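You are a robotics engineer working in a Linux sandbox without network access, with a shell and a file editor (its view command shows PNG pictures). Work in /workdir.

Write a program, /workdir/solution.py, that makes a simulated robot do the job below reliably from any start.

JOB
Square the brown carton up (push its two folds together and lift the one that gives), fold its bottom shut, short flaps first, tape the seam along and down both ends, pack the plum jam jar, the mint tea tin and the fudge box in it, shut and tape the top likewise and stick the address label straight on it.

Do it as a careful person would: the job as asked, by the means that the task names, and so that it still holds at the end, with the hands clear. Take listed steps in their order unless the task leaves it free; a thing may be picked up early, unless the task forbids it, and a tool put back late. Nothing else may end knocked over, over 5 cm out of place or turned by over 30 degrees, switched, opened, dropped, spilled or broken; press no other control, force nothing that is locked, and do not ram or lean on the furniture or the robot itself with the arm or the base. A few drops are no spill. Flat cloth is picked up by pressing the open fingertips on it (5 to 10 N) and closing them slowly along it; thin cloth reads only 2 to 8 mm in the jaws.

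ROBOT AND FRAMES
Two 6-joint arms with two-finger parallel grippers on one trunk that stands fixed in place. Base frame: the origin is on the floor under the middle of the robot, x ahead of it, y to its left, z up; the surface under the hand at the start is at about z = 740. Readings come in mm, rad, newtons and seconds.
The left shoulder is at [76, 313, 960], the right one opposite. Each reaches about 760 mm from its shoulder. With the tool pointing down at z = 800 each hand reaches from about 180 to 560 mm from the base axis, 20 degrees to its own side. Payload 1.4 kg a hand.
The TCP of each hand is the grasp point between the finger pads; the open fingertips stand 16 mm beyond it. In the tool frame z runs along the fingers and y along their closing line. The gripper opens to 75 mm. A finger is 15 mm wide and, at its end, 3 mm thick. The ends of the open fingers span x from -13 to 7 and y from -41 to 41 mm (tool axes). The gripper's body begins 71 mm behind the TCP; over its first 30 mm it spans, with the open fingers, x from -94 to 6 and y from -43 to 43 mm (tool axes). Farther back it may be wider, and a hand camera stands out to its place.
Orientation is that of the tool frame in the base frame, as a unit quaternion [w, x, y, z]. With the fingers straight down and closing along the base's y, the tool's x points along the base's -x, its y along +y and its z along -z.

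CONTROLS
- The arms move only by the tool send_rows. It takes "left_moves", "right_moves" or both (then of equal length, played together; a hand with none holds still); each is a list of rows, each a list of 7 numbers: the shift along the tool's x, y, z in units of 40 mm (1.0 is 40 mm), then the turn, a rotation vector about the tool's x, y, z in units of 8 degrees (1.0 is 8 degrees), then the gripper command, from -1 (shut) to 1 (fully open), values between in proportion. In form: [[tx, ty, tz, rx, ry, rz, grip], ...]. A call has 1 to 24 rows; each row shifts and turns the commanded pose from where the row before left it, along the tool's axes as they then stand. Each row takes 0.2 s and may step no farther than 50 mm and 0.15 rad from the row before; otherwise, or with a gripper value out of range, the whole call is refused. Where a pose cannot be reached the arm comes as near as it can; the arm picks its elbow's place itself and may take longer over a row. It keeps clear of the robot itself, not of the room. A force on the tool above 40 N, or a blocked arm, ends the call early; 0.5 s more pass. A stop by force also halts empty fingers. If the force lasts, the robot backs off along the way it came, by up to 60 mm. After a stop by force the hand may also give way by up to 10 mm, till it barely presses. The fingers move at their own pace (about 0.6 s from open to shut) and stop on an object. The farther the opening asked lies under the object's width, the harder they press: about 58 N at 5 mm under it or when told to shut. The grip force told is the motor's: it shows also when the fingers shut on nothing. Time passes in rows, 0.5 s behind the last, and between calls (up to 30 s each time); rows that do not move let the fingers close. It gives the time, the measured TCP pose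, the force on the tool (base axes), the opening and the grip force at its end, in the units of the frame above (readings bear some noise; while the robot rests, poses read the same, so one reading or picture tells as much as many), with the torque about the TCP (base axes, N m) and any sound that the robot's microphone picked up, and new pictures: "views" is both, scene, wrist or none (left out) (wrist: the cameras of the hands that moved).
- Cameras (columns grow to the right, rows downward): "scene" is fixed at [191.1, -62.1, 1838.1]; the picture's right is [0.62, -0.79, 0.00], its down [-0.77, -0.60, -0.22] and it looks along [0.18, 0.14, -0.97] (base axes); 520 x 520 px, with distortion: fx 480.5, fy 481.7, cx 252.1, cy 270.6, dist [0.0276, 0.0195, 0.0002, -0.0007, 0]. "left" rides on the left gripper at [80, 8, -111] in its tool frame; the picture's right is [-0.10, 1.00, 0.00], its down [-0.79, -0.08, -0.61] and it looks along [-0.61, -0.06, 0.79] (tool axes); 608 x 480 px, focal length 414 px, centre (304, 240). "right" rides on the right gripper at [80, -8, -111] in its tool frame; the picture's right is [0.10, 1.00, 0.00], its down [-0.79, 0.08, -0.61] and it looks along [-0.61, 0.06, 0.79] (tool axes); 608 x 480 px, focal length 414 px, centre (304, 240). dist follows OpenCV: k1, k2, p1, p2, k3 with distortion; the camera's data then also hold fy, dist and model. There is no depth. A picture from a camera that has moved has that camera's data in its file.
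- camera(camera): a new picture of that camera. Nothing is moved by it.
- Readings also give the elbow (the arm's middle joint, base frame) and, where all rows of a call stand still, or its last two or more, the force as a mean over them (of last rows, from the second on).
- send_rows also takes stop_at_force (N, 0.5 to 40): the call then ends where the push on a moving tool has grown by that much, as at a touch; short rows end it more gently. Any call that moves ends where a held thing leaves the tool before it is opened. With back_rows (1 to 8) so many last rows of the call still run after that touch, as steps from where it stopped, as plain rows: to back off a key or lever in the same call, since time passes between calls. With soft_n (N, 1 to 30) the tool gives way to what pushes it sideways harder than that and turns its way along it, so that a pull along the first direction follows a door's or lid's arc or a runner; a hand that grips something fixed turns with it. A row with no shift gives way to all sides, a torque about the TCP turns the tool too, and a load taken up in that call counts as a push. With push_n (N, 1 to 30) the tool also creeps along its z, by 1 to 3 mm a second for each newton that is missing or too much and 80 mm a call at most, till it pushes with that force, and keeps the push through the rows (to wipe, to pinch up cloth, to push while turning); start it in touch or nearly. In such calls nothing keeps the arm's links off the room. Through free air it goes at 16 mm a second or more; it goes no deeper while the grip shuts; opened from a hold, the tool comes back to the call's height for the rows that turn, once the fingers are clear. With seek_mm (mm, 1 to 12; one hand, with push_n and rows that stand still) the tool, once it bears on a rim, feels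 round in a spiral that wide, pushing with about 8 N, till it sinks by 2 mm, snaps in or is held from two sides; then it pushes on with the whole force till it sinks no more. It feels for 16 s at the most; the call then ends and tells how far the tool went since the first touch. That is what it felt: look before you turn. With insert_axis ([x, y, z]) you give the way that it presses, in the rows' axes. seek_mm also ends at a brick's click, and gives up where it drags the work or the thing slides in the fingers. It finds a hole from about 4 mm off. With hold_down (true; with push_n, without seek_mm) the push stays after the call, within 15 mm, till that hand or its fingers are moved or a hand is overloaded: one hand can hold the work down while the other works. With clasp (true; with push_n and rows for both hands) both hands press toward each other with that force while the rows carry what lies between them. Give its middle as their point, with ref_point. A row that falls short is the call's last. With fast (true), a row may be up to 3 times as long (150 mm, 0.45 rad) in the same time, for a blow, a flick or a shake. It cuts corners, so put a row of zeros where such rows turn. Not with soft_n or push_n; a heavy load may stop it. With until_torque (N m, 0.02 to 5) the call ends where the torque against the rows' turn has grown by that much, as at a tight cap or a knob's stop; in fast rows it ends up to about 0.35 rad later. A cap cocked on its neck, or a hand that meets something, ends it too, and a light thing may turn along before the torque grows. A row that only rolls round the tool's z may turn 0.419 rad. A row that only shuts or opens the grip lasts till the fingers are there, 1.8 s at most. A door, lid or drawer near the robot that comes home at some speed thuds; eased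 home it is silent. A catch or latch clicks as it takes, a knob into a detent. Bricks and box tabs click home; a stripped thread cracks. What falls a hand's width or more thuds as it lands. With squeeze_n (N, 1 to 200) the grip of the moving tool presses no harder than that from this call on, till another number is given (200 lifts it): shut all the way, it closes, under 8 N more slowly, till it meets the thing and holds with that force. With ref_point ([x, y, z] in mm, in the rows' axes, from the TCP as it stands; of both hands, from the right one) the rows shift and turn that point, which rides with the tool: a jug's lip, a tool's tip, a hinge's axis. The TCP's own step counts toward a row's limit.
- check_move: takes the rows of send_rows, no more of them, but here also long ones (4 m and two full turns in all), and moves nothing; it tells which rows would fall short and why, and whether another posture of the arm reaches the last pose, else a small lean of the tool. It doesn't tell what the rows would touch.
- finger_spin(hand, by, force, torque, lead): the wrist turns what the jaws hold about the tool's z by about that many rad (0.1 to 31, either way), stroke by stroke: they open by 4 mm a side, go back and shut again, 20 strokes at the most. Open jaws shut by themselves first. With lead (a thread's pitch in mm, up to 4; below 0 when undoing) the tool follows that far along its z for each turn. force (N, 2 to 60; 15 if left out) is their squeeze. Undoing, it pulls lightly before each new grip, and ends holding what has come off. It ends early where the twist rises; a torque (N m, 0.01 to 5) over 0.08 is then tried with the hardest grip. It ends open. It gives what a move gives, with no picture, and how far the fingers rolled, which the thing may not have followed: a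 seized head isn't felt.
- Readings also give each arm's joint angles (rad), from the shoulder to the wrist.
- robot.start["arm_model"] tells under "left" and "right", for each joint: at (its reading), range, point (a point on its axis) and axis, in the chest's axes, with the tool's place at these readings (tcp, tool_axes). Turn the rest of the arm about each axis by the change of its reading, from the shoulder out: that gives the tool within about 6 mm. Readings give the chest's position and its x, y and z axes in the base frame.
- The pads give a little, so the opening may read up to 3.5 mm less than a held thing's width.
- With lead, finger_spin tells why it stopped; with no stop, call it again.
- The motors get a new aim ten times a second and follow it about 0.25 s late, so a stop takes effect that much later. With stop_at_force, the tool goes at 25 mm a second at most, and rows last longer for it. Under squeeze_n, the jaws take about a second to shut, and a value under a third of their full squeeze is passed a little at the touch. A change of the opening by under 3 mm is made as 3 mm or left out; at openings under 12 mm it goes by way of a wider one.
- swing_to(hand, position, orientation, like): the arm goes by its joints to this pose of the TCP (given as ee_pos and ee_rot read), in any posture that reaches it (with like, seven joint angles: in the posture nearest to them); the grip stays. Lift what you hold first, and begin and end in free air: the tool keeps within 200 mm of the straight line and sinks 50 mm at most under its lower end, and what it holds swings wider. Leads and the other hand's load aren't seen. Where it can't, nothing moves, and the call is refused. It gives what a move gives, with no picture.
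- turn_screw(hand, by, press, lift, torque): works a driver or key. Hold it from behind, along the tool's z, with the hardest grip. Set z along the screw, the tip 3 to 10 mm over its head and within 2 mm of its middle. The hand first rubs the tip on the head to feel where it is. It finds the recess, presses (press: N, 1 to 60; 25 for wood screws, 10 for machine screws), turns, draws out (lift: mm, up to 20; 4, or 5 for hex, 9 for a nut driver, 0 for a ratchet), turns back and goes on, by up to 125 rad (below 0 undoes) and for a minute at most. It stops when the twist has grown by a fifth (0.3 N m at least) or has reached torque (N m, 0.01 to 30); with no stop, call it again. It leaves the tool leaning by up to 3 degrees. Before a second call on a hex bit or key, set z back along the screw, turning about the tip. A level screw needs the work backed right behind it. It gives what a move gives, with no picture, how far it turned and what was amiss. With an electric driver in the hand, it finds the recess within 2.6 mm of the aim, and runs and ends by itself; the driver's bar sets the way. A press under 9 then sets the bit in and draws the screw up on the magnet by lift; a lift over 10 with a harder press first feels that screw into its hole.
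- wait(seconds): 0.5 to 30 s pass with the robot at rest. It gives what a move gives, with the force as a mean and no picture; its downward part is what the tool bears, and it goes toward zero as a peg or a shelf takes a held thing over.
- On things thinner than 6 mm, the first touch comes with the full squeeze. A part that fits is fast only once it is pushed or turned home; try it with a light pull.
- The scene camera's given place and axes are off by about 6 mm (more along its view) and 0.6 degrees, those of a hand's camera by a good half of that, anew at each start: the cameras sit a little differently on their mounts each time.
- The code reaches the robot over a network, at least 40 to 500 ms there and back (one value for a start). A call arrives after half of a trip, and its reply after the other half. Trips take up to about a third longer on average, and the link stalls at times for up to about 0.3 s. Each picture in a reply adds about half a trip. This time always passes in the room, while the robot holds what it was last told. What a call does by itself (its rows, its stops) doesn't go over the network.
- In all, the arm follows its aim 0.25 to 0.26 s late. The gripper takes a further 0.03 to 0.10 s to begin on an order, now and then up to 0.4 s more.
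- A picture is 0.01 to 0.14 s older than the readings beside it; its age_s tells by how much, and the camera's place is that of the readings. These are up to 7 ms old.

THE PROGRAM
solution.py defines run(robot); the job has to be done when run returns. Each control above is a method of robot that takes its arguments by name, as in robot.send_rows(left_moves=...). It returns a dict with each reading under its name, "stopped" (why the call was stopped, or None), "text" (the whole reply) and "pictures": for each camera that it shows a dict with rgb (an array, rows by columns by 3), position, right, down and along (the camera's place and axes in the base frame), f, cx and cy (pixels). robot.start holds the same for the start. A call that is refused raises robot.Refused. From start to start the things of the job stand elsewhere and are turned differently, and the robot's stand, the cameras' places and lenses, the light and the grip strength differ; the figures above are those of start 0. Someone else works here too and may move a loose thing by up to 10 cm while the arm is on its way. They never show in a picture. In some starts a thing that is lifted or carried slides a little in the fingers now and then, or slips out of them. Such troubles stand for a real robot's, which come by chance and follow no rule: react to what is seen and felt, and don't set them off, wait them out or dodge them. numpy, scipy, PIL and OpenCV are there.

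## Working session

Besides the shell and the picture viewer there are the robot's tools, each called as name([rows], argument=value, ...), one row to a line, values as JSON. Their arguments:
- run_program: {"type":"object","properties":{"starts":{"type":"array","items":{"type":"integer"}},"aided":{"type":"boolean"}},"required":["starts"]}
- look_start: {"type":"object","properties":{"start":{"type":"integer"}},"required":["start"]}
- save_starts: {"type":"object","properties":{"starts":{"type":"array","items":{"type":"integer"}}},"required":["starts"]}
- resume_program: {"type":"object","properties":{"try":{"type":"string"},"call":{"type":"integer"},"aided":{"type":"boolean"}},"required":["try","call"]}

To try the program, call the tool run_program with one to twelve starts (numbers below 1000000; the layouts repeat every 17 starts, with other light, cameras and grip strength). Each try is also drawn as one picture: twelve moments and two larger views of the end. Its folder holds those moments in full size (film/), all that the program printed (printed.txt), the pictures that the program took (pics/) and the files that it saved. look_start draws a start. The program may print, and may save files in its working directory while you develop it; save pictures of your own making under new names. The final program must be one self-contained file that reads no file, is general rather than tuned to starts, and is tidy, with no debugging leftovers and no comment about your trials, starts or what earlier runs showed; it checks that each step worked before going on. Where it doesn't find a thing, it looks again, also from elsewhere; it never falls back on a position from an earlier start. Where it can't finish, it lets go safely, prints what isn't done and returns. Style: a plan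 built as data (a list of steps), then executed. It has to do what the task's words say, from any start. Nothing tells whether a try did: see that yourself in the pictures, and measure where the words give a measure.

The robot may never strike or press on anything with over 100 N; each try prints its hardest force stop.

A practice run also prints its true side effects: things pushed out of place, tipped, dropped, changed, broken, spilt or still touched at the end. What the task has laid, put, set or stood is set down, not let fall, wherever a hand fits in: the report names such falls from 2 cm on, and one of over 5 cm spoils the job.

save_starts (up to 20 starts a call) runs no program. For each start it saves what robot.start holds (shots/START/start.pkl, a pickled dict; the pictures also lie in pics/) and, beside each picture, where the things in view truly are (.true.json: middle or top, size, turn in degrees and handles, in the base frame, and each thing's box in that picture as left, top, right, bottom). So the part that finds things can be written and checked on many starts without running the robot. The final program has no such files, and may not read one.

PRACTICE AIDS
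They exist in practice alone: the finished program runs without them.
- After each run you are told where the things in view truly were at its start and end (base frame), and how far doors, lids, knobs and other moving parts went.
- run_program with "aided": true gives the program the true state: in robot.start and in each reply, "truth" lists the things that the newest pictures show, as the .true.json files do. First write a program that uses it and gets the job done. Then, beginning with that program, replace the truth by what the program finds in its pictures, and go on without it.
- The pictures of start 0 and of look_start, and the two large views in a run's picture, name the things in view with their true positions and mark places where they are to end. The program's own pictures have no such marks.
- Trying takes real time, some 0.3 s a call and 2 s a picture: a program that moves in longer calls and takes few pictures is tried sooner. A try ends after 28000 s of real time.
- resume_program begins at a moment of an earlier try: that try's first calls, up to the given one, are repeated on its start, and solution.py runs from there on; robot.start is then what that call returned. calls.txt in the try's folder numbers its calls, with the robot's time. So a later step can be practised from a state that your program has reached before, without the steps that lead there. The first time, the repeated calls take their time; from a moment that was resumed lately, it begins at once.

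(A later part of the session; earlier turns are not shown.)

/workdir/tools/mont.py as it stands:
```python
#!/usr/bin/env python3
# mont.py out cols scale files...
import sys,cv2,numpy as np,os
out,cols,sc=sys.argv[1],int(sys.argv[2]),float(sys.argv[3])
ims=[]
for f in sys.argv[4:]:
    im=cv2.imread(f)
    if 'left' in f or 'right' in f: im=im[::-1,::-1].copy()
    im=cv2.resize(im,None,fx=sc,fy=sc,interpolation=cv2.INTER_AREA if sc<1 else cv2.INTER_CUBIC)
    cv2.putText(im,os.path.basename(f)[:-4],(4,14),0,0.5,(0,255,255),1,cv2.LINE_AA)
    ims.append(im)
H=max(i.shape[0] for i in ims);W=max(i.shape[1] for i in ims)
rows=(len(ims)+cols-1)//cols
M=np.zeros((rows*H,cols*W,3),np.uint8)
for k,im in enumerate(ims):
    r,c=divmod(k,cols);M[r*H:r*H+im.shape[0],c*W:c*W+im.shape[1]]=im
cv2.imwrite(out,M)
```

```bash
cd /workdir && ls && wc -l src/*.py exp/*.py && cat src/kin.py
```

```text
__pycache__
exp
old
pics
runs
shots
solution.py
src
start0
tools
  224 src/arm.py
  158 src/body.py
  119 src/calib.py
   55 src/cam.py
   43 src/carton.py
   82 src/fit.py
  206 src/kin.py
   35 src/survey.py
   45 exp/aid.py
  121 exp/base.py
   25 exp/c1.py
   56 exp/dev.py
   65 exp/e1.py
   31 exp/e2.py
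   20 exp/e3.py
   24 exp/e4.py
   16 exp/e5.py
   12 exp/e6.py
   25 exp/e7.py
   20 exp/e8.py
   17 exp/e9.py
   32 exp/q1.py
   23 exp/q2.py
   21 exp/q3.py
    3 exp/s1.py
 1478 total
import itertools

import cv2
import numpy as np
from scipy.optimize import least_squares
from scipy.spatial.transform import Rotation

# ---------------------------------------------------------------- geometry (mm, degrees)

X, Y, Z = np.eye(3)
HANDS = ("left", "right")
OTHER = {"left": "right", "right": "left"}
FINGERS_DOWN = np.diag([-1.0, 1.0, -1.0])


class Failed(Exception):
    """A step could not be done."""


def vec(*a):
    return np.array(a, float)


def norm(v):
    return np.linalg.norm(v, axis=-1)


def unit(v):
    v = np.asarray(v, float)
    return v / norm(v)[..., None]


def sin(deg):
    return np.sin(np.radians(deg))


def cos(deg):
    return np.cos(np.radians(deg))


def bearing(v):
    return np.degrees(np.arctan2(v[1], v[0]))


def wrap(deg, period=360.0):
    return (deg + period / 2) % period - period / 2


def about(k, rad):
    """Rotation matrices about the k-th axis."""
    c, s = np.cos(rad), np.sin(rad)
    i, j = (k + 1) % 3, (k + 2) % 3
    R = np.zeros(np.shape(rad) + (3, 3))
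    R[..., k, k] = 1
    R[..., i, i] = R[..., j, j] = c
    R[..., i, j], R[..., j, i] = -s, s
    return R


def rx(deg):
    return about(0, np.radians(deg))


def ry(deg):
    return about(1, np.radians(deg))


def rz(deg):
    return about(2, np.radians(deg))


def rotvec(R):
    return np.degrees(Rotation.from_matrix(R).as_rotvec())


def from_rotvec(deg):
    return Rotation.from_rotvec(np.radians(deg)).as_matrix()


def pose(p=(0, 0, 0), R=np.eye(3)):
    p = np.asarray(p, float)
    T = np.zeros(np.broadcast_shapes(p.shape[:-1], R.shape[:-2]) + (4, 4))
    T[..., :3, :3], T[..., :3, 3], T[..., 3, 3] = R, p, 1
    return T


def flat(x, y, yaw=0.0, z=0.0):
    return pose(np.stack(np.broadcast_arrays(x, y, z), -1), rz(yaw))


def inv(T):
    return np.linalg.inv(T)


def apply(T, p):
    return np.asarray(p, float) @ T[:3, :3].T + T[:3, 3]


def shifted(T, d):
    return pose(T[..., :3, 3] + d, T[..., :3, :3])


def blend(A, B, s):
    return pose(A[:3, 3] * (1 - s) + B[:3, 3] * s,
                A[:3, :3] @ from_rotvec(s * rotvec(A[:3, :3].T @ B[:3, :3])))


def gap(A, B):
    """Distance and angle between two poses."""
    return norm(A[:3, 3] - B[:3, 3]), norm(rotvec(A[:3, :3].T @ B[:3, :3]))


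def turned(R):
    return pose((0, 0, 0), R)


def axes_zx(z, x):
    z = unit(z)
    x = unit(x - z * np.sum(x * z, -1, keepdims=True))
    return np.stack([x, np.cross(z, x), z], -1)


def down(yaw=0.0, lean=0.0, roll=0.0):
    """Fingers down; lean swings the tips towards yaw, roll turns the hand about its fingers."""
    return rz(yaw) @ ry(-np.asarray(lean)) @ rz(roll) @ FINGERS_DOWN


def grid(*values):
    """All combinations of the values, one array for each."""
    return np.array(list(itertools.product(*values)), float).T


# ---------------------------------------------------------------- arm model (joints in rad)

SIDE = {"left": -1.0, "right": 1.0}
LOW = vec(-2.583, -1.536, 0.035, -1.536, 0.035, -2.059)
HIGH = vec(3.019, 2.059, 3.054, 1.536, 3.107, 2.059)
STIFFNESS = vec(80, 80, 80, 10, 10, 10)
UPPER, FORE, FORE_UP, WRIST, REACH, CRANK = 264.0, 245.0, 60.0, 74.0, 166.3, 44.0
TOOL_AT_ZERO = np.column_stack([-Z, Y, X])
BASE_SHIFT = {hand: np.zeros(3) for hand in HANDS}  # set by the calibration


def arm_base(hand):
    return vec(60.0, -300.0 * SIDE[hand], 960.0) + BASE_SHIFT[hand]


def chain(hand, q):
    """Tool pose, a point on each joint's axis, and each axis."""
    s, q = SIDE[hand], np.moveaxis(q, -1, 0)
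    R1 = about(2, s * q[0])
    shoulder = arm_base(hand) + R1 @ (20.0 * X)
    elbow = shoulder + R1 @ about(1, q[1]) @ (UPPER * Z)
    pitch = q[1] + q[2] - np.pi / 2
    wrist = elbow + R1 @ about(1, pitch) @ vec(FORE, 0, FORE_UP)
    R4 = R1 @ about(1, pitch + q[3])
    centre = wrist + R4 @ (WRIST * X)
    R = R4 @ about(2, -s * (q[4] - np.pi / 2)) @ about(0, s * q[5]) @ TOOL_AT_ZERO
    across = R1[..., 1]
    points = np.stack([0 * centre + arm_base(hand), shoulder, elbow, wrist, centre, centre], -2)
    axes = np.stack([s * R1[..., 2], across, across, across, -s * R4[..., 2], s * R[..., 2]], -2)
    return pose(centre + R @ vec(CRANK, 0, REACH), R), points, axes


def fk(hand, q):
    return chain(hand, q)[0]


def ik(hand, T):
    """Joint angles of the elbow-up posture; beyond reach the elbow comes out straight."""
    s, R = SIDE[hand], T[..., :3, :3]
    w = T[..., :3, 3] - R @ vec(CRANK, 0, REACH) - arm_base(hand)
    a = np.arctan2(w[..., 1], w[..., 0])
    M = about(2, -a) @ R @ TOOL_AT_ZERO.T
    pitch = np.arctan2(-M[..., 2, 0], M[..., 0, 0])
    pitch = pitch + 2 * np.pi * (pitch < -np.pi / 2)
    r = norm(w[..., :2]) - 20.0 - WRIST * np.cos(pitch)
    h = w[..., 2] + WRIST * np.sin(pitch)
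    d, fore = np.hypot(r, h), np.hypot(FORE, FORE_UP)
    q2 = np.arctan2(r, h) - np.arccos(np.clip((UPPER**2 + d * d - fore**2) / (2 * UPPER * d), -1, 1))
    q3 = np.arccos(np.clip((d * d - UPPER**2 - fore**2) / (2 * UPPER * fore), -1, 1)) + np.arctan2(FORE_UP, FORE)
    return np.stack([s * a, q2, q3, pitch - q2 - q3 + np.pi / 2,
                     np.pi / 2 - s * np.arcsin(np.clip(M[..., 1, 0], -1, 1)),
                     s * np.arctan2(-M[..., 1, 2], M[..., 1, 1])], -1)


def margin(q):
    """How far the joints stand inside their ranges and the arm's stretch."""
    return np.minimum(np.minimum(q - LOW, HIGH - q).min(-1), q[..., 2] - 0.45)


def torques(hand, q, force, point):
    _, p, a = chain(hand, q)
    lever = (np.asarray(point)[..., None, :] - p) / 1000.0
    return np.sum(a * np.cross(lever, np.asarray(force)[..., None, :]), -1)


def give(hand, T, direction):
    """By how many mm the fingertips yield to a newton."""
    return 1000 * np.sum(torques(hand, ik(hand, T), direction, T[..., :3, 3]) ** 2 / STIFFNESS, -1)


def loaded(hand, T, force, point=(-3.0, 0.0, 16.0)):
    """The aim with which the soft arm stands at T while it exerts force at a point of the tool."""
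    q = ik(hand, T)
    return fk(hand, q + torques(hand, q, force, T[..., :3, :3] @ point + T[..., :3, 3]) / STIFFNESS)
```

```bash
cd /workdir && cat src/body.py src/arm.py
```

```text
# ---------------------------------------------------------------- shapes and clearance

TABLE = 740.0
OPEN = 75.0
TIP = vec(-3.0, 0.0, 16.0)
FINGERTIP = np.array([  # x, y beyond the pad, z, radius
    [-10, 1.5, 13, 3], [4, 1.5, 13, 3], [-15, 3, 4, 4], [-6, 3, 4, 4], [3, 3, 4, 4]], float)
FINGER = np.array([
    [-22, 5, -7, 6], [-11, 5, -7, 6], [1, 5, -7, 6], [-33, 8, -21, 8], [-17, 8, -21, 8], [-1, 8, -21, 8],
    [-50, 10, -37, 10], [-27, 10, -37, 10], [-3, 10, -37, 10], [-86, 12, -54, 13], [-60, 12, -54, 13],
    [-33, 12, -54, 13], [-6, 12, -54, 13]], float)
PALM = np.array([[x, y, -72, 15] for x in (-83, -46, -9) for y in (-31, 0, 31)]
                + [[-84, 0, -94, 16], [-44, 0, -105, 31], [-44, 0, -135, 31], [-44, 0, -168, 31]]
                + [[x, 0, -118, 7] for x in (0, 20, 40, 60)] + [[86, 0, -115, 22]], float)
N_TIP, N_FINGER = 2 * len(FINGERTIP), 2 * (len(FINGERTIP) + len(FINGER))
LINK_RADII = vec(38, 36, 30, 36, 36, 32, 32, 34, 38, 42, 48, 40, 40, 50, 50)
NOTHING = np.zeros((0, 4))


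YAW, LEAN, TWIST = grid(range(-180, 180, 15), range(0, 91, 10), range(-180, 180, 20))
YAW, LEAN, TWIST = (a[(LEAN > 0) | (YAW == 0)] for a in (YAW, LEAN, TWIST))
ATTITUDES = down(YAW, LEAN, TWIST - YAW)


def tip_at(p, R):
    """The tool pose that puts the middle of the fingers' ends at p."""
    return pose(np.asarray(p, float) - R @ TIP, R)


def overhang(normal, R):
    """How far the corners of the shut fingers' ends stand out against a surface's normal."""
    return np.sum(np.abs(np.sum(R * normal[..., None], -2)) * vec(9, 3, 0), -1, keepdims=True)


def touch_at(p, normal, R):
    """The tool pose in which the shut fingers' ends just touch a surface at p."""
    return tip_at(p + normal * overhang(normal, R), R)


def hand_balls(opening):
    jaws = [(part + vec(0, opening / 2, 0, 0)) * vec(1, s, 1, 1) for part in (FINGERTIP, FINGER) for s in (1, -1)]
    return np.vstack(jaws + [PALM])


def placed(T, balls):
    p = balls[:, :3] @ np.swapaxes(T[..., :3, :3], -1, -2) + T[..., None, :3, 3]
    return np.concatenate([p, np.broadcast_to(balls[:, 3:], p.shape[:-1] + (1,))], -1)


def body(hand, q, opening, load=NOTHING):
    """Spheres round the fingertips, the fingers, the hand, the arm and the load, in this order."""
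    T, p, a = chain(hand, q)
    p, a = np.moveaxis(p, -2, 0), np.moveaxis(a, -2, 0)
    ahead = -SIDE[hand] * a[4]
    pts = [p[4] + ahead * 50, p[4] + ahead * 72, (p[3] + p[4]) / 2, p[3] + a[3] * 15, p[3] - a[3] * 15]
    pts += [p[3] + (p[2] - p[3]) * s for s in (0.15, 0.32, 0.5, 0.7, 0.85, 1.0)]
    pts += [p[2] + (p[1] - p[2]) * s for s in (0.3, 0.6, 1.0)] + [p[0] - 40 * Z]
    pts = np.stack(pts, -2)
    links = np.concatenate([pts, np.broadcast_to(LINK_RADII[:, None], pts.shape[:-1] + (1,))], -1)
    return np.concatenate([placed(T, hand_balls(opening)), links, placed(T, load)], -2)


class Box:
    def __init__(self, T, size):
        self.T, self.half = T, np.asarray(size, float) / 2

    def distance(self, balls):
        d = np.abs((balls[..., :3] - self.T[:3, 3]) @ self.T[:3, :3]) - self.half
        return (norm(np.maximum(d, 0)) + np.minimum(d.max(-1), 0) - balls[..., 3]).min(-1)

    def hides(self, points, eye):
        start, d = apply(inv(self.T), points), (eye - points) @ self.T[:3, :3] + 1e-9
        near, far = np.sort([(-self.half - start) / d, (self.half - start) / d], 0)
        return np.maximum(near.max(-1), 3 / norm(d)) < np.minimum(far.min(-1), 1)


class Balls:
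    def __init__(self, balls):
        self.balls = balls

    def distance(self, balls):
        a, b = balls[..., :3], self.balls[:, :3]
        squared = np.sum(a * a, -1)[..., None] + np.sum(b * b, -1) - 2 * a @ b.T
        return ((np.sqrt(np.maximum(squared, 0)) - self.balls[:, 3]).min(-1) - balls[..., 3]).min(-1)

    def hides(self, points, eye):
        d, centres = unit(points - eye), self.balls[:, :3] - eye
        depth = np.clip(d @ centres.T, 0, norm(points - eye)[:, None] - 3)
        return (norm(centres - depth[..., None] * d[:, None]) < self.balls[:, 3]).any(-1)


class Chest(Box):
    """The plate that carries the arms; their own mounts do not count against it."""

    def __init__(self):
        super().__init__(pose((59, 0, 860)), (238, 840, 72))

    def distance(self, balls):
        return super().distance(balls + (balls[..., 3:] == LINK_RADII[-1]) * vec(0, 0, 500, 0))


def standing(T, size, foot=TABLE):
    """A box that stands where T does."""
    return Box(pose((T[0, 3], T[1, 3], foot + size[2] / 2), T[:3, :3]), size)


def clearance(balls, shapes):
    return np.min([s.distance(balls) for s in shapes] + [np.full(balls.shape[:-2], 999.0)], 0)


CHEST = Chest()
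TABLETOP = Box(pose((500, 0, TABLE - 100)), (3000, 3000, 200))


# ---------------------------------------------------------------- paths

def between(a, b, step=0.04):
    return np.linspace(a, b, int(np.abs(b - a).max() / step) + 2)


def find_path(start, goal, room, rng):
    """Joint waypoints from start to goal; room tells for postures how much clearance they have to spare."""
    ends = np.minimum(room(np.array([start, goal])), 0) - 1.5

    def free(a, b):
        q = between(a, b)
        allowed = [slack * np.clip(1.5 - np.abs(q - end).max(1) / 0.25, 0, 1) for end, slack in zip((start, goal), ends)]
        return np.all(room(q) >= np.minimum(*allowed))

    trees = [[(start, None)], [(goal, None)]]
    path = [start, goal] if free(start, goal) else None
    for n in range(2500):
        if path:
            break
        grown, far = trees[n % 2], trees[1 - n % 2]
        aim = start + (goal - start) * rng.random() + rng.normal(0, 0.25 + n / 1500, 6) - vec(0, 0.2, 0.1, 0, 0, 0)
        near = min(grown, key=lambda node: norm(node[0] - aim))
        aim = near[0] + (aim - near[0]) * min(1, rng.uniform(0.15, 0.9) / norm(aim - near[0]))
        aim = np.clip(aim, np.maximum(LOW, vec(-9, -9, 0.5, -9, -9, -9)) + 0.12, HIGH - 0.12)
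        if not free(near[0], aim):
            continue
        grown.append((aim, near))
        meet = min(far, key=lambda node: norm(node[0] - aim))
        if free(aim, meet[0]):
            halves = [[], []]
            for half, node in zip(halves, (grown[-1], meet)[::-1 if n % 2 else 1]):
                while node:
                    half.append(node[0])
                    node = node[1]
            path = halves[0][::-1] + halves[1]
    if not path:
        raise Failed("no free way for the arm")
    short = [path[0]]
    while len(path) > 1:
        path = path[next((k for k in range(len(path) - 1, 1, -1) if free(path[0], path[k])), 1):]
        short.append(path[0])
    return short

# ---------------------------------------------------------------- moving the arms

FRICTION_LAG = np.radians([0.2, 0.55, 0.6, 0.5, 0.45, 0.35])
STEADY_LAG = np.radians([0.0, 0.2, -0.3, 0.0, 0.0, 0.0])
ROWS_PER_CALL = 24
CAMERA_PLACE = vec(80, 0, -111)
SIGHT_ANGLE = 21.0


class Arm:
    """One arm. Its aim and pose are true ones; its command is in terms of the motors' readings."""

    def __init__(self, hand, reply):
        self.hand = hand
        self.offset = np.zeros(6)
        self.mount = np.eye(4)
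        self.trim = np.zeros(6)
        self.opening = OPEN
        self.load = NOTHING
        self.read(reply)
        self.halt()

    def read(self, reply):
        self.reading = np.array(reply[self.hand + "_joint angles"])[[0, 1, 3, 4, 5, 6]]
        self.width = reply[self.hand + "_grip_width"]

    def halt(self):
        """After a stop the command is about where the arm stands."""
        self.command, self.aim, self.unsure = fk(self.hand, self.reading), self.pose, True
        self.heading = np.zeros(6)

    def recalibrate(self, offset, mount, shift):
        aim, command = ik(self.hand, self.aim) - self.offset, ik(self.hand, self.command)
        self.offset, self.mount, BASE_SHIFT[self.hand] = offset, mount, shift
        self.aim, self.command = fk(self.hand, aim + offset), fk(self.hand, command)

    @property
    def q(self):
        return self.reading + self.offset

    @property
    def pose(self):
        return fk(self.hand, self.q)

    @property
    def tip(self):
        return apply(self.pose, TIP)

    def balls(self):
        return body(self.hand, self.q, self.width, self.load)

    def effort(self, point=TIP):
        """The force that the arm exerts at a point of the tool, from how far it trails its aim."""
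        arms = np.array([torques(self.hand, self.q, f, apply(self.pose, point)) for f in np.eye(3)]).T
        weight = 1 / (STIFFNESS * FRICTION_LAG)
        lag = ik(self.hand, self.aim) - self.q
        return np.linalg.lstsq(arms * weight[:, None], lag * STIFFNESS * weight, rcond=None)[0]

    def rows(self, aims):
        """The rows that lead through the aims, leaning against the joints' friction."""
        rows = []
        for T in aims:
            q = ik(self.hand, T)
            self.heading = np.clip(self.heading + (q - ik(self.hand, self.aim)) / 0.008, -1, 1)
            order = q - self.offset + self.heading * FRICTION_LAG + STEADY_LAG + self.trim
            command = fk(self.hand, np.clip(order, LOW + 0.01, HIGH - 0.01))
            D = inv(self.command) @ command
            rows.append([*(D[:3, 3] / 40).tolist(), *(rotvec(D[:3, :3]) / 8).tolist(), 2 * self.opening / OPEN - 1])
            self.command, self.aim = command, T
        return rows


class Body:
    """Both arms, the cameras, and what is known to stand in the way."""

    def __init__(self, robot):
        self.robot = robot
        self.arms = {h: Arm(h, robot.start) for h in HANDS}
        self.things = {"table": [TABLETOP]}
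        self.rng = np.random.default_rng(0)

    def call(self, name, **args):
        reply = getattr(self.robot, name)(**args)
        if "left_joint angles" in reply:
            for arm in self.arms.values():
                arm.read(reply)
        return reply

    def shapes(self, but=()):
        return [CHEST] + [s for name, parts in self.things.items() if name not in but for s in parts]

    def move(self, step=25.0, turn=6.0, hold=0, opening=None, squeeze=None, **paths):
        """Lead one hand or both straight through their poses."""
        paths = {h: np.reshape(p, (-1, 4, 4)) for h, p in paths.items()}
        aims = {h: [self.arms[h].aim] for h in paths}
        for k in range(len(next(iter(paths.values())))):
            n = int(max(np.max(gap(aims[h][-1], paths[h][k]) / vec(step, turn)) for h in paths) - 1e-3) + 1
            for h in paths:
                aims[h] += [blend(aims[h][-1], paths[h][k], i / n) for i in range(1, n + 1)]
        for h in paths:
            aims[h] = aims[h][1:] + aims[h][-1:] * hold
            if margin(ik(h, np.array(aims[h]))).min() < -0.1:
                raise Failed(f"the {h} arm cannot reach")
            if opening is not None:
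                self.arms[h].opening = opening
        extra = {"squeeze_n": squeeze} if squeeze else {}
        for first in range(0, len(aims[h]), ROWS_PER_CALL):
            rows = {h + "_moves": self.arms[h].rows(aims[h][first:first + ROWS_PER_CALL]) for h in paths}
            reply = self.call("send_rows", **rows, **extra)
            if reply["stopped"]:
                for h in paths:
                    self.arms[h].halt()
                raise Failed(reply["stopped"])

    def grip(self, hand, opening, squeeze=200):
        self.move(opening=opening, squeeze=squeeze, hold=1, **{hand: self.arms[hand].aim})
        return self.arms[hand].width

    def settle(self, hand):
        """In free air: lean further against each joint that has not arrived."""
        arm = self.arms[hand]
        for _ in range(3):
            error = ik(hand, arm.aim) - arm.q
            if gap(arm.aim, arm.pose)[0] < 1.8:
                break
            short = np.abs(error) > 0.002
            arm.trim = np.clip(arm.trim + error * (short & (arm.heading * np.sign(error) > 0.9)), -0.03, 0.03)
            arm.heading = np.where(short, np.sign(error), arm.heading)
            self.move(hold=1, **{hand: arm.aim})

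    def swing(self, hand, q):
        """Go by the joints, which also makes the command exactly known."""
        arm = self.arms[hand]
        order = np.clip(q - arm.offset, LOW + 0.05, HIGH - 0.05)
        T = fk(hand, order)
        self.call("swing_to", hand=hand, position=(T[:3, 3] - BASE_SHIFT[hand]).tolist(),
                  like=np.insert(order, 2, 0).tolist(),
                  orientation=np.roll(Rotation.from_matrix(T[:3, :3]).as_quat(), 1).tolist())
        arm.command, arm.aim, arm.unsure = T, fk(hand, order + arm.offset), False

    def room(self, hand, q, opening, but=(), touching=(), holding=(), load=None, other=None, also=None):
        """The clearance of postures from the things and the other arm.

        The fingertips may be touching some things, the fingers holding some; also lists further shapes for each pose.
        """
        balls = body(hand, q, opening, self.arms[hand].load if load is None else load)
        shapes = self.shapes((*but, *touching, *holding))
        if "arm" not in but:
            shapes.append(Balls((self.arms[OTHER[hand]].balls() if other is None else other) + vec(0, 0, 0, 8)))
        near = balls + np.where(np.arange(balls.shape[-2]) < N_FINGER, -9.0, 0.0)[:, None] * vec(0, 0, 0, 1)
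        near[..., :N_TIP, 3] = -99
        room = np.minimum(clearance(balls, shapes), clearance(near, [s for n in touching for s in self.things[n]]))
        room = np.minimum(room, clearance(balls[..., N_FINGER:, :], [s for n in holding for s in self.things[n]]))
        for k, shapes in enumerate(also or ()):
            room[..., k] = np.minimum(room[..., k], clearance(near[..., k, :, :], shapes))
        return room

    def travel(self, hand, T, opening=None, but=(), step=40.0):
        """Go to a pose by a free way."""
        arm = self.arms[hand]
        arm.trim = np.zeros(6)
        widths = {arm.width, arm.width if opening is None else opening}
        start = ik(hand, arm.aim)
        path = find_path(start, ik(hand, T),
                         lambda q: np.min([self.room(hand, q, w, but) for w in widths], 0) - 18, self.rng)
        q = np.vstack([between(a, b, 0.02)[1:] for a, b in zip(path, path[1:])])
        poses, aims = fk(hand, q), [arm.aim]
        for A, B in zip(poses, poses[1:]):
            if np.max(gap(aims[-1], B) / vec(step, step / 6)) > 1:
                aims.append(A)
        self.move(step=42, turn=7, opening=opening, **{hand: aims[1:] + [T]})
        if arm.unsure and self.room(hand, arm.q, arm.width) > 15:
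            self.swing(hand, ik(hand, T))

    def look(self, hand):
        """A picture of a hand's camera, placed where the camera truly is."""
        arm = self.arms[hand]
        view = View(self.call("camera", camera=hand)["pictures"][hand])
        view.hand, view.reading, view.opening = hand, arm.reading, arm.width
        view.held = inv(shifted(fk(hand, arm.reading), -BASE_SHIFT[hand])) @ view.T
        view.T = arm.pose @ view.held @ arm.mount
        view.covers = [Balls(self.arms[OTHER[hand]].balls() + vec(0, 0, 0, 5))]
        return view

    def choose(self, hand, paths, opening, cost=0.0, want=15.0, **near):
        """Of the paths (options by poses) the one that the arm does with most to spare, and its worth.

        The worth is 0 less the cost where there is plenty of reach and room, and under -5 where either is lacking.
        """
        q = ik(hand, paths)
        reach = margin(q).min(-1)
        hope = np.minimum(reach, 0.3) / 0.3 - 1 - cost - 10 * (reach < 0.09)
        order, best = np.argsort(-hope), (None, -np.inf)
        for part in np.array_split(order, len(order) * q.shape[1] // 600 + 1):
            if hope[part[0]] <= best[1]:
                break
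            room = self.room(hand, q[part], opening, **near).min(-1)
            worth = hope[part] + 2 * np.minimum(room, want) / want - 2 - 5 * (room < 0)
            best = max(best, (part[worth.argmax()], worth.max()), key=lambda option: option[1])
        return best

    def best(self, hand, paths, *args, **how):
        k, worth = self.choose(hand, paths, *args, **how)
        if worth < -5:
            raise Failed(f"no room or reach for the {hand} hand")
        return paths[k]

    def look_at(self, hand, target, distance, yaw=None, dip=55.0, roll=0.0, opening=OPEN, but=()):
        """A picture of the target from about that far, looking along yaw and down by dip."""
        if yaw is None:
            yaw = bearing(target - arm_base(hand))
        far, turn, tilt, twist = grid((0.85, 1, 1.2), range(-60, 61, 15), range(-24, 25, 12), range(-60, 61, 30))
        R = down(yaw + turn, 90 - dip - tilt, roll + twist) @ ry(SIGHT_ANGLE)
        sight = down(yaw + turn, 90 - dip - tilt)[:, :, 2]
        eye = target - sight * (distance * far)[:, None]
        poses = pose(eye - R @ CAMERA_PLACE, R)
        line = np.linspace(eye, target, 8, axis=1)[:, :-1]
        hidden = Balls(self.arms[OTHER[hand]].balls()).distance(np.concatenate([line, line[..., :1] * 0 + 50], -1)) < 0
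        cost = np.abs(turn) / 90 + np.abs(tilt) / 50 + np.abs(twist) / 100 + 2 * np.abs(far - 1) + 2 * hidden
        T, = self.best(hand, poses[:, None], opening, cost, want=35, but=but)
        self.travel(hand, T, opening, but)
        self.move(hold=1, **{hand: T})
        return self.look(hand)
```

```bash
cd /workdir && cat src/carton.py exp/dev.py exp/aid.py exp/q1.py exp/q3.py; cat tools/b tools/last; ls runs/022* runs/022*/pics
```

```text
# ---------------------------------------------------------------- the carton's shape

LONG, SHORT, BOARD, FLAP = 220.0, 150.0, 3.5, 76.0
WALL_LENGTH = vec(LONG, SHORT, LONG, SHORT)
HALF_DEPTH = vec(50.5, 47.0, 50.5, 47.0)
LYING = np.column_stack([-Y, Z, -X])


def panel_frames(shear, flaps):
    """Frames of the four walls, then of the upper and the lower flaps: x along the hinge, y inward, z outward."""
    shear, flaps = np.asarray(shear, float)[..., None], np.asarray(flaps, float)
    across = vec(-1, 0, 1, 0) * SHORT / 2
    walls = flat(vec(0, 1, 0, -1) * LONG / 2 + across * cos(shear), across * sin(shear),
                 vec(0, 0, 180, 180) + vec(0, 1, 0, 1) * shear)
    upper = walls @ pose(HALF_DEPTH[:, None] * Z, rx(-flaps[..., :4]))
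    lower = walls @ turned(ry(180)) @ pose(HALF_DEPTH[:, None] * Z, rx(-flaps[..., 4:]))
    return np.concatenate(np.broadcast_arrays(walls, upper, lower), -3)


def lying_pose(place, shear):
    """The carton's frame when it lies on the wall whose middle is at place (x, y, yaw), its bottom to the robot."""
    offset = np.stack(np.broadcast_arrays(0.0, -SHORT / 2 * cos(shear), TABLE + BOARD + SHORT / 2 * sin(shear)), -1)
    return flat(*place) @ pose(offset, LYING)


class Carton:
    """Walls 0 and 2 are the long ones. Flaps 0 to 3 are at the end being worked on; 0 degrees is open, 90 shut."""

    def __init__(self, T, shear=90.0, flaps=(0,) * 8):
        self.T, self.shear, self.flaps = T, shear, np.array(flaps, float)

    def frames(self):
        return self.T @ panel_frames(self.shear, self.flaps)

    def shapes(self, but=()):
        parts = [((0, -BOARD / 2, 0), (a, BOARD, 2 * h)) for a, h in zip(WALL_LENGTH, HALF_DEPTH)]
        parts += [((0, -BOARD / 2, FLAP / 2), (a - 2 * BOARD, BOARD, FLAP)) for a in np.tile(WALL_LENGTH, 2)]
        return [Box(F @ pose(p), size) for k, (F, (p, size)) in enumerate(zip(self.frames(), parts)) if k not in but]

    def base(self):
        """Place (x, y, yaw) of the wall that the lying carton rests on."""
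        return vec(*self.frames()[0, :2, 3], bearing(-self.T[:3, 2]))

# ================================================================ development only
import pickle, json, os, time, traceback
np.set_printoptions(precision=1,suppress=True,linewidth=170)
_log=open('out.txt','w')
def print(*a): _log.write(' '.join(str(x) for x in a)+'\n'); _log.flush()
RESUME=None
class Spy:
    def __init__(s,robot,n): s.robot=robot; s.start=robot.start; s.n=n; s.log=[]; s.Refused=robot.Refused; s.last=robot.start
    def __getattr__(s,name):
        def f(**kw):
            r=getattr(s.robot,name)(**kw); s.n+=1; s.last=r
            s.log.append(dict(n=s.n,name=name,r={k:v for k,v in r.items() if k!='pictures'}))
            if r.get('stopped'): print('  STOP',s.n,r['stopped'][:150])
            for l in r.get('text','').split('\n')[1:]:
                if ':' not in l[:50] and l.strip() or 'sound' in l or 'heard' in l: print('  NOTE',s.n,l[:150])
            return r
        return f
class _P(pickle.Pickler):
    def reducer_override(s,o):
        if isinstance(o,type) and globals().get(o.__name__) is o and o.__module__==Spy.__module__: return (_cls,(o.__name__,))
        return NotImplemented
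    def persistent_id(s,o): return '_cls' if o is _cls else None
def _cls(n): return globals()[n]
class _U(pickle.Unpickler):
    def persistent_load(s,p): return _cls
def mark(job,name):
    d=dict(job.__dict__); d.pop('robot'); d['_base']=dict(BASE_SHIFT)
    with open(f'state_{name}.pkl','wb') as f: _P(f).dump((job.robot.n,d))
    print('== mark',name,'call',job.robot.n,'t',[e['r']['time_s'] for e in [{'r':{'time_s':0}}]+job.robot.log if 'time_s' in e['r']][-1],'real %.0f'%(time.time()-_t0))
def _rundir(run):
    import glob
    n,_,s=str(run).partition('_')
    return glob.glob(f'/workdir/runs/{int(n):03d}_'+(f'start{s}' if s else '*'))[0]
def load_state(run,name):
    return _U(open(_rundir(run)+f'/state_{name}.pkl','rb')).load()
_t0=time.time()
def show(job,*hs):
    for h in hs or HANDS:
        a=job.arms[h]; print('  ',job.robot.n,h[0],'tip',a.tip,'e',a.pose[:3,3]-a.aim[:3,3],rotvec(a.pose[:3,:3]@a.aim[:3,:3].T),'F',a.effort(),'w',a.width)
def truth(job,cam='scene'):
    return {t['name']:t for t in job.call('camera',camera=cam).get('truth',[])}
def angles(t):
    o=[]
    for n,e in t.items():
        if n=='brown carton': o.append('C%s y%s t%s'%([int(x) for x in e['centre']],e['yaw'],e['tilt']))
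        elif n.startswith('brown carton') and 'now' in e and (abs(e['now'])>3 or 'wall' in n) and n[13:]!='back wall': o.append(''.join(w[0] for w in n.split()[2:])+'=%d'%e['now'])
    print('     A',' '.join(sorted(o)))
def run(robot):
    job=JOB(robot); job.robot=Spy(robot,0)
    if RESUME:
        job.robot.n,d=load_state(*RESUME); job.__dict__.update(d); BASE_SHIFT.update(d['_base'])
    try: main(job)
    except Exception: print(traceback.format_exc()[-900:])
    finally: pickle.dump(job.robot.log,open('log.pkl','wb'))
JOB=Body

# ---- truth stand-ins
def all_truth(job):
    t={}
    for e in job.robot.log:
        for x in e['r'].get('truth',[]): t[x['name']]=x
    return t
def true_carton(t,old=None):
    W=['front','right','back','left']; fl=np.zeros(8) if old is None else old[1].copy(); sh=2.0 if old is None else old[0]; A=[];B=[]
    for n,e in t.items():
        w=n.split()[2:]
        if not n.startswith('brown carton') or 'now' not in e: continue
        if w[1]=='wall': sh=180-e['now'] if w[0]=='back' else e['now']
        else: fl[W.index(w[0])+4*(w[1]=='top')]=e['now']
    S=Carton(np.eye(4),sh,fl).shapes()
    for n,e in t.items():
        w=n.split()[2:]
        if not n.startswith('brown carton') or w==['inside']: continue
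        k=0 if not w else W.index(w[0])+{'wall':0,'bottom':4,'top':8}[w[1]]
        A.append(S[k].T[:3,3]); B.append(e['centre'])
        if 'axis' in e and k>3: A.append(Carton(np.eye(4),sh,fl).frames()[k,:3,3]); B.append(e['pivot'])
    A,B=np.array(A),np.array(B,float); R=Rotation.align_vectors(B-B.mean(0),A-A.mean(0))[0].as_matrix()
    return pose(B.mean(0)-R@A.mean(0),R),sh,fl
def peek(job,cams=('scene',),say=True):
    if globals().get('DRY'): return job.carton
    t={}
    for c in cams: t.update(truth(job,c))
    T,sh,fl=true_carton(t,getattr(job,'_tc',None)); job._tc=(sh,fl)
    if T[2,2]<-0.7: T,sh,fl=T@turned(rx(180)),180-sh,fl[[6,5,4,7,2,1,0,3]]
    if say: print('  ',job.robot.n,'T',T[:3,3],'z',(T[:3,2]*100).round(),'x',(T[:3,0]*100).round(),'sh',sh,'fl',fl.astype(int))
    return Carton(T,sh,fl)
def true_things(job):
    t={x['name']:x for x in job.robot.start['truth']}; t.update(all_truth(job))
    F=lambda n:flat(*t[n]['centre'][:2],t[n]['yaw'])
    job.things.pop('unexplored',None)
    job.things['feeder']=[standing(F('label feeder'),(120,118,75)),standing(F('address label'),(76,114,8),810)]
    job.things['tray']=[standing(F('gift tray'),(200,170,12))]
    for n in ('plum jam jar','mint tea tin','fudge box'): job.things[n]=[standing(F(n),t[n]['size'],744)]
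    job.things['gun']=[standing(F('blue tape gun'),(307,125,58))]
    P=job.points; P=P[(P[:,2]>830)&(P[:,2]<1010)&(P[:,0]<900)&(np.abs(P[:,1])<500)&(P[:,0]>560)]
    best=max((np.linalg.lstsq(np.c_[P[k,1:],np.ones(3)],P[k,0],rcond=None)[0] for k in job.rng.integers(len(P),size=(200,3))),key=lambda c:np.sum(np.abs(np.c_[P[:,1:],np.ones(len(P))]@c-P[:,0])<3))
    P=P[np.abs(np.c_[P[:,1:],np.ones(len(P))]@best-P[:,0])<3]
    R=axes_zx(vec(1,-best[0],-best[1]),-Z); c=P.mean(0); y=P@R[:,1]; c=c+R[:,1]*((y.min()+y.max())/2-c@R[:,1]); c=c+R[:,0]*(872-c[2])/R[2,0]
    job.things['leaflet']=[Box(pose(c+R[:,2]*40,R),(310,460,80))]
    print('leaflet',c,R[:,2]*100,np.ptp(y)); job.t0=t
RESUME=('19','survey')
def press_and_slide(job,goal):
    c=job.carton; F0,F1=flat(*c.base()),flat(*goal); paths={}
    job.things['carton']=c.shapes()
    for h,y in (('left',80),('right',-230)):
        p=np.array([apply(F,(0,y,748+d)) for F,d in ((F0,50),(F0,0),(F1,0),(F1,50))])
        paths[h]=job.best(h,touch_at(p,Z,ATTITUDES[:,None]),0,LEAN/60,but=('arm','carton'),touching=('table',))
        job.travel(h,paths[h][0],0)
    f=0.45*unit(paths['left'][2,:3,3]+paths['right'][2,:3,3]-paths['left'][1,:3,3]-paths['right'][1,:3,3])
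    job.move(step=8,**{h:[P[1],loaded(h,P[1],-6*Z),loaded(h,P[1],6*(f-Z)),loaded(h,P[2],6*(f-Z))] for h,P in paths.items()},hold=1); show(job)
    job.move(step=12,**{h:[loaded(h,P[2],-4*Z),P[2],P[3]] for h,P in paths.items()})
def main(job):
    press_and_slide(job,(430,80,0))
    c=job.carton=peek(job); print(c.base()); job.things['carton']=c.shapes()
    mark(job,'slid')
    F=flat(*c.base()); n=F[:3,1]; P={}
    for h,y,s in (('left',110,1),('right',-260,-1)):
        away=-s*ATTITUDES[:,:,2]@n
        p=apply(F,[(0,y+s*12,790),(0,y+s*8,743),(0,y,743)]); Q=touch_at(p,s*n,ATTITUDES[:,None]); g=give(h,Q[:,1],n)
        P[h]=job.best(h,Q,0,g/2+4*np.abs(away-0.65)+3*np.abs(ATTITUDES[:,:,0]@n),want=8,but=('arm','carton'),touching=('table',))
        print('#',h,P[h][0,:3,2]*100,P[h][0,:3,0]*100,give(h,P[h][1],n),np.degrees(ik(h,P[h][1])))
        job.travel(h,P[h][0],0)
    job.move(step=8,hold=1,**{h:[P[h][1],loaded(h,P[h][1],-3*Z)] for h in P}); show(job)
    L,R=P['left'][2],P['right'][2]
    def go(f,up):
        job.move(step=6,hold=1,left=loaded('left',L,-f*n-(3+f/3)*Z),right=loaded('right',shifted(R,up*Z),f*n-Z*(2 if up==0 else -f*up/370)))
        show(job); return peek(job).shear
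    go(5,0); go(9,0)
    mark(job,'touch')
    for f,up in ((9,8),(9,16),(10,25),(12,25),(14,25),(16,25),(18,25),(20,25),(22,25)):
        if go(f,up)>20: break
    job.call('camera',camera='left');job.call('camera',camera='right')
RESUME=('21','touch')
def fine(job):
    if globals().get('DRY'): return 0
    t=truth(job); T,sh,fl=true_carton(t); g=lambda *a:np.mean([apply(inv(T),t[n]['centre'])[1] for n in t if n.startswith('brown carton '+a[0]) or n==a[-1]])
    print('      sh',sh,'gap %.1f'%(g('back')-g('front','brown carton')),'tilt %.0f'%np.degrees(np.arcsin(T[2,0])),'T',T[:3,3]); return sh
def main(job):
    c=job.carton; F=flat(*c.base()); n=F[:3,1]; A=job.arms
    R=A['right'].pose; B=apply(R,TIP); a=B+370*n; a[2]=B[2]
    def path(g): return a-370*cos(g)*n+370*sin(g)*Z, cos(g)*n-sin(g)*Z
    p,d=path(24); Q=tip_at(p,ATTITUDES[:,None]); gv=give('right',Q[:,0],d)
    E,=job.best('right',Q,0,gv+norm(rotvec(ATTITUDES@R[:3,:3].T))/100,but=('arm','carton'))
    print('#',E[:3,2]*100,E[:3,0]*100,give('right',E,d),np.degrees(ik('right',E)))
    def at(f,g):
        p,d=path(g); return loaded('right',tip_at(p,blend(R,E,min(1,g/24))[:3,:3]),f*d)
    job.move(step=8,left=loaded('left',A['left'].pose,-5*n-8*Z),right=at(7,0))
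    job.move(step=10,right=[at(7,g) for g in range(2,25,2)],hold=1); show(job); fine(job)
    mark(job,'up')
    for f in range(10,38,3):
        job.move(step=6,hold=1,left=loaded('left',A['left'].pose,-f*n*0.6-8*Z),right=at(f,24)); show(job)
        if fine(job)>20: break
        if f==16: job.call('camera',camera='left');job.call('camera',camera='right')
#!/bin/bash
cd /workdir; cat $(cat src/ORDER) exp/dev.py exp/aid.py $1 > solution.py; python3 tools/dry ${2:-4}
#!/bin/bash
ls -d /workdir/runs/* | tail -1
runs/022_start10:
calls.txt
film
film.png
log.pkl
out.txt
pics
printed.txt
solution.py
state_up.pkl

runs/022_start10/pics:
100_scene.json
100_scene.png
105_scene.json
105_scene.png
107_scene.json
107_scene.png
109_scene.json
109_scene.png
111_scene.json
111_scene.png
112_left.json
112_left.png
113_right.json
113_right.png
115_scene.json
115_scene.png
117_scene.json
117_scene.png
119_scene.json
119_scene.png
121_scene.json
121_scene.png
123_scene.json
123_scene.png
125_scene.json
125_scene.png
127_scene.json
127_scene.png
```

```bash
cd /workdir && cat runs/022_start10/out.txt; python3 tools/mont.py /tmp/m.png 2 1 runs/022_start10/pics/112_left.png runs/022_start10/pics/113_right.png runs/022_start10/pics/100_scene.png runs/022_start10/pics/111_scene.png
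```

```text
# [ 22.4  83.7 -50. ] [-96.7  12.5 -22.4] 1.6529138710606528 [  0.2  21.4 116.1  18.1  33.3  13.4]
   80 l tip [434.5 191.9 746.9] e [29.7  4.6 20.9] [-1.5 -6.5  0.7] F [-0.1 -4.4 -8.6] w 0.0
   80 r tip [ 422.3 -137.3  896.8] e [ 2.6 -3.8 -2.8] [-0.7 -0.  -0.6] F [ 0.   1.7 -0.1] w 0.0
      sh 2.0 gap 9.0 tilt 25 T [434.   24.9 823.6]
== mark up call 81 t 122.9 real 25
   82 l tip [434.4 191.7 747. ] e [31.6 10.7 19.2] [ 0.  -6.7  1.6] F [-0.1 -6.  -8.1] w 0.0
   82 r tip [ 417.7 -131.6  895.7] e [ 2.5 -3.  -2.5] [-0.6 -0.1 -0.4] F [0.2 1.5 0.1] w 0.0
      sh 2.0 gap 9.5 tilt 25 T [432.9  25.4 824.6]
   84 l tip [434.5 191.4 747.1] e [34.4 16.8 16.6] [ 1.3 -7.   2.6] F [-0.1 -7.8 -8.1] w 0.0
   84 r tip [ 413.9 -126.3  895.5] e [ 3.3 -2.4 -1.3] [-0.7 -0.3 -0.5] F [-0.1  1.   0.3] w 0.0
      sh 2.0 gap 9.8 tilt 26 T [432.   26.4 826.2]
   86 l tip [433.5 190.1 747.3] e [36.1 22.1 14.1] [ 2.3 -7.2  3.3] F [-0.  -9.6 -8.5] w 0.0
   86 r tip [ 409.5 -122.2  894.2] e [ 3.6 -2.9 -1.3] [-0.6 -0.2 -0.6] F [ 0.   1.5 -0.1] w 0.0
      sh 2.0 gap 9.9 tilt 26 T [430.7  25.9 827.9]
   90 l tip [425.8 180.4 747.2] e [32.3 19.7 10.9] [ 2.3 -6.4  3. ] F [-0.6 -8.5 -6.6] w 0.0
   90 r tip [ 403.8 -116.4  892.2] e [ 2.7 -1.6 -1.9] [-0.6 -0.1 -0.3] F [-0.   0.6  0.4] w 0.0
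      sh 2.0 gap 9.9 tilt 28 T [428.8  18.6 832.9]
   92 l tip [411.3 162.  747.9] e [26.1 14.3  8.1] [ 1.6 -5.1  2.6] F [-1.2 -6.7 -5. ] w 0.0
   92 r tip [ 396.9 -112.2  889.2] e [ 0.5 -1.8 -3.6] [-0.8  0.6 -0.6] F [-0.   0.6  0.5] w 0.0
      sh 2.0 gap 10.3 tilt 31 T [424.7   4.7 841.2]
   94 l tip [389.2 140.3 747.3] e [16.2 11.4  3. ] [ 1.2 -3.1  1.9] F [-0.8 -6.3 -3.8] w 0.0
   94 r tip [ 395.3 -108.6  891.1] e [ 3.6 -2.7 -0.8] [ 0.4 -0.  -0.9] F [-1.1  1.7 -1.6] w 0.0
      sh 2.1 gap 10.1 tilt 34 T [422.4 -11.1 849.2]
   96 l tip [381.9 133.2 748.1] e [24.6 23.5  1.3] [ 2.8 -3.3  4.4] F [ -0.3 -14.2  -7.2] w 0.0
   96 r tip [ 387.6 -104.6  900.6] e [ 1.  -3.3  9.3] [ 3.2  1.3 -0.7] F [ 0.2  5.6 -5.6] w 0.0
      sh 2.1 gap 9.7 tilt 35 T [420.5 -14.9 852.6]
   98 l tip [377.6 128.5 747.6] e [26.8 27.6 -2.4] [ 3.8 -3.6  5.1] F [ -0.6 -16.4  -7.1] w 0.0
   98 r tip [ 384.5 -102.3  908.4] e [ 2.6 -5.3 17.8] [ 4.8  1.3 -1. ] F [ 0.4  8.9 -8.3] w 0.0
      sh 2.1 gap 9.2 tilt 37 T [419.1 -17.4 855.6]
   100 l tip [378.  124.9 748.1] e [31.5 31.1 -4. ] [ 4.7 -4.2  6. ] F [ -1.1 -18.2  -7.1] w 0.0
   100 r tip [ 380.8 -100.3  912.3] e [ 3.8 -7.4 22.5] [ 5.8  1.9 -1.4] F [ 0.5 11.8 -9.9] w 0.0
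      sh 2.1 gap 9.9 tilt 37 T [418.3 -19.2 857.6]
   102 l tip [380.5 121.7 748.6] e [35.4 34.6 -6.3] [ 5.3 -4.5  6.7] F [ -1.  -20.3  -7.3] w 0.0
   102 r tip [379.  -98.6 917.3] e [ 6.9 -9.7 28.3] [ 6.9  1.7 -1.9] F [  0.1  14.5 -11.6] w 0.0
      sh 2.1 gap 10.3 tilt 38 T [417.6 -20.5 859.7]
```

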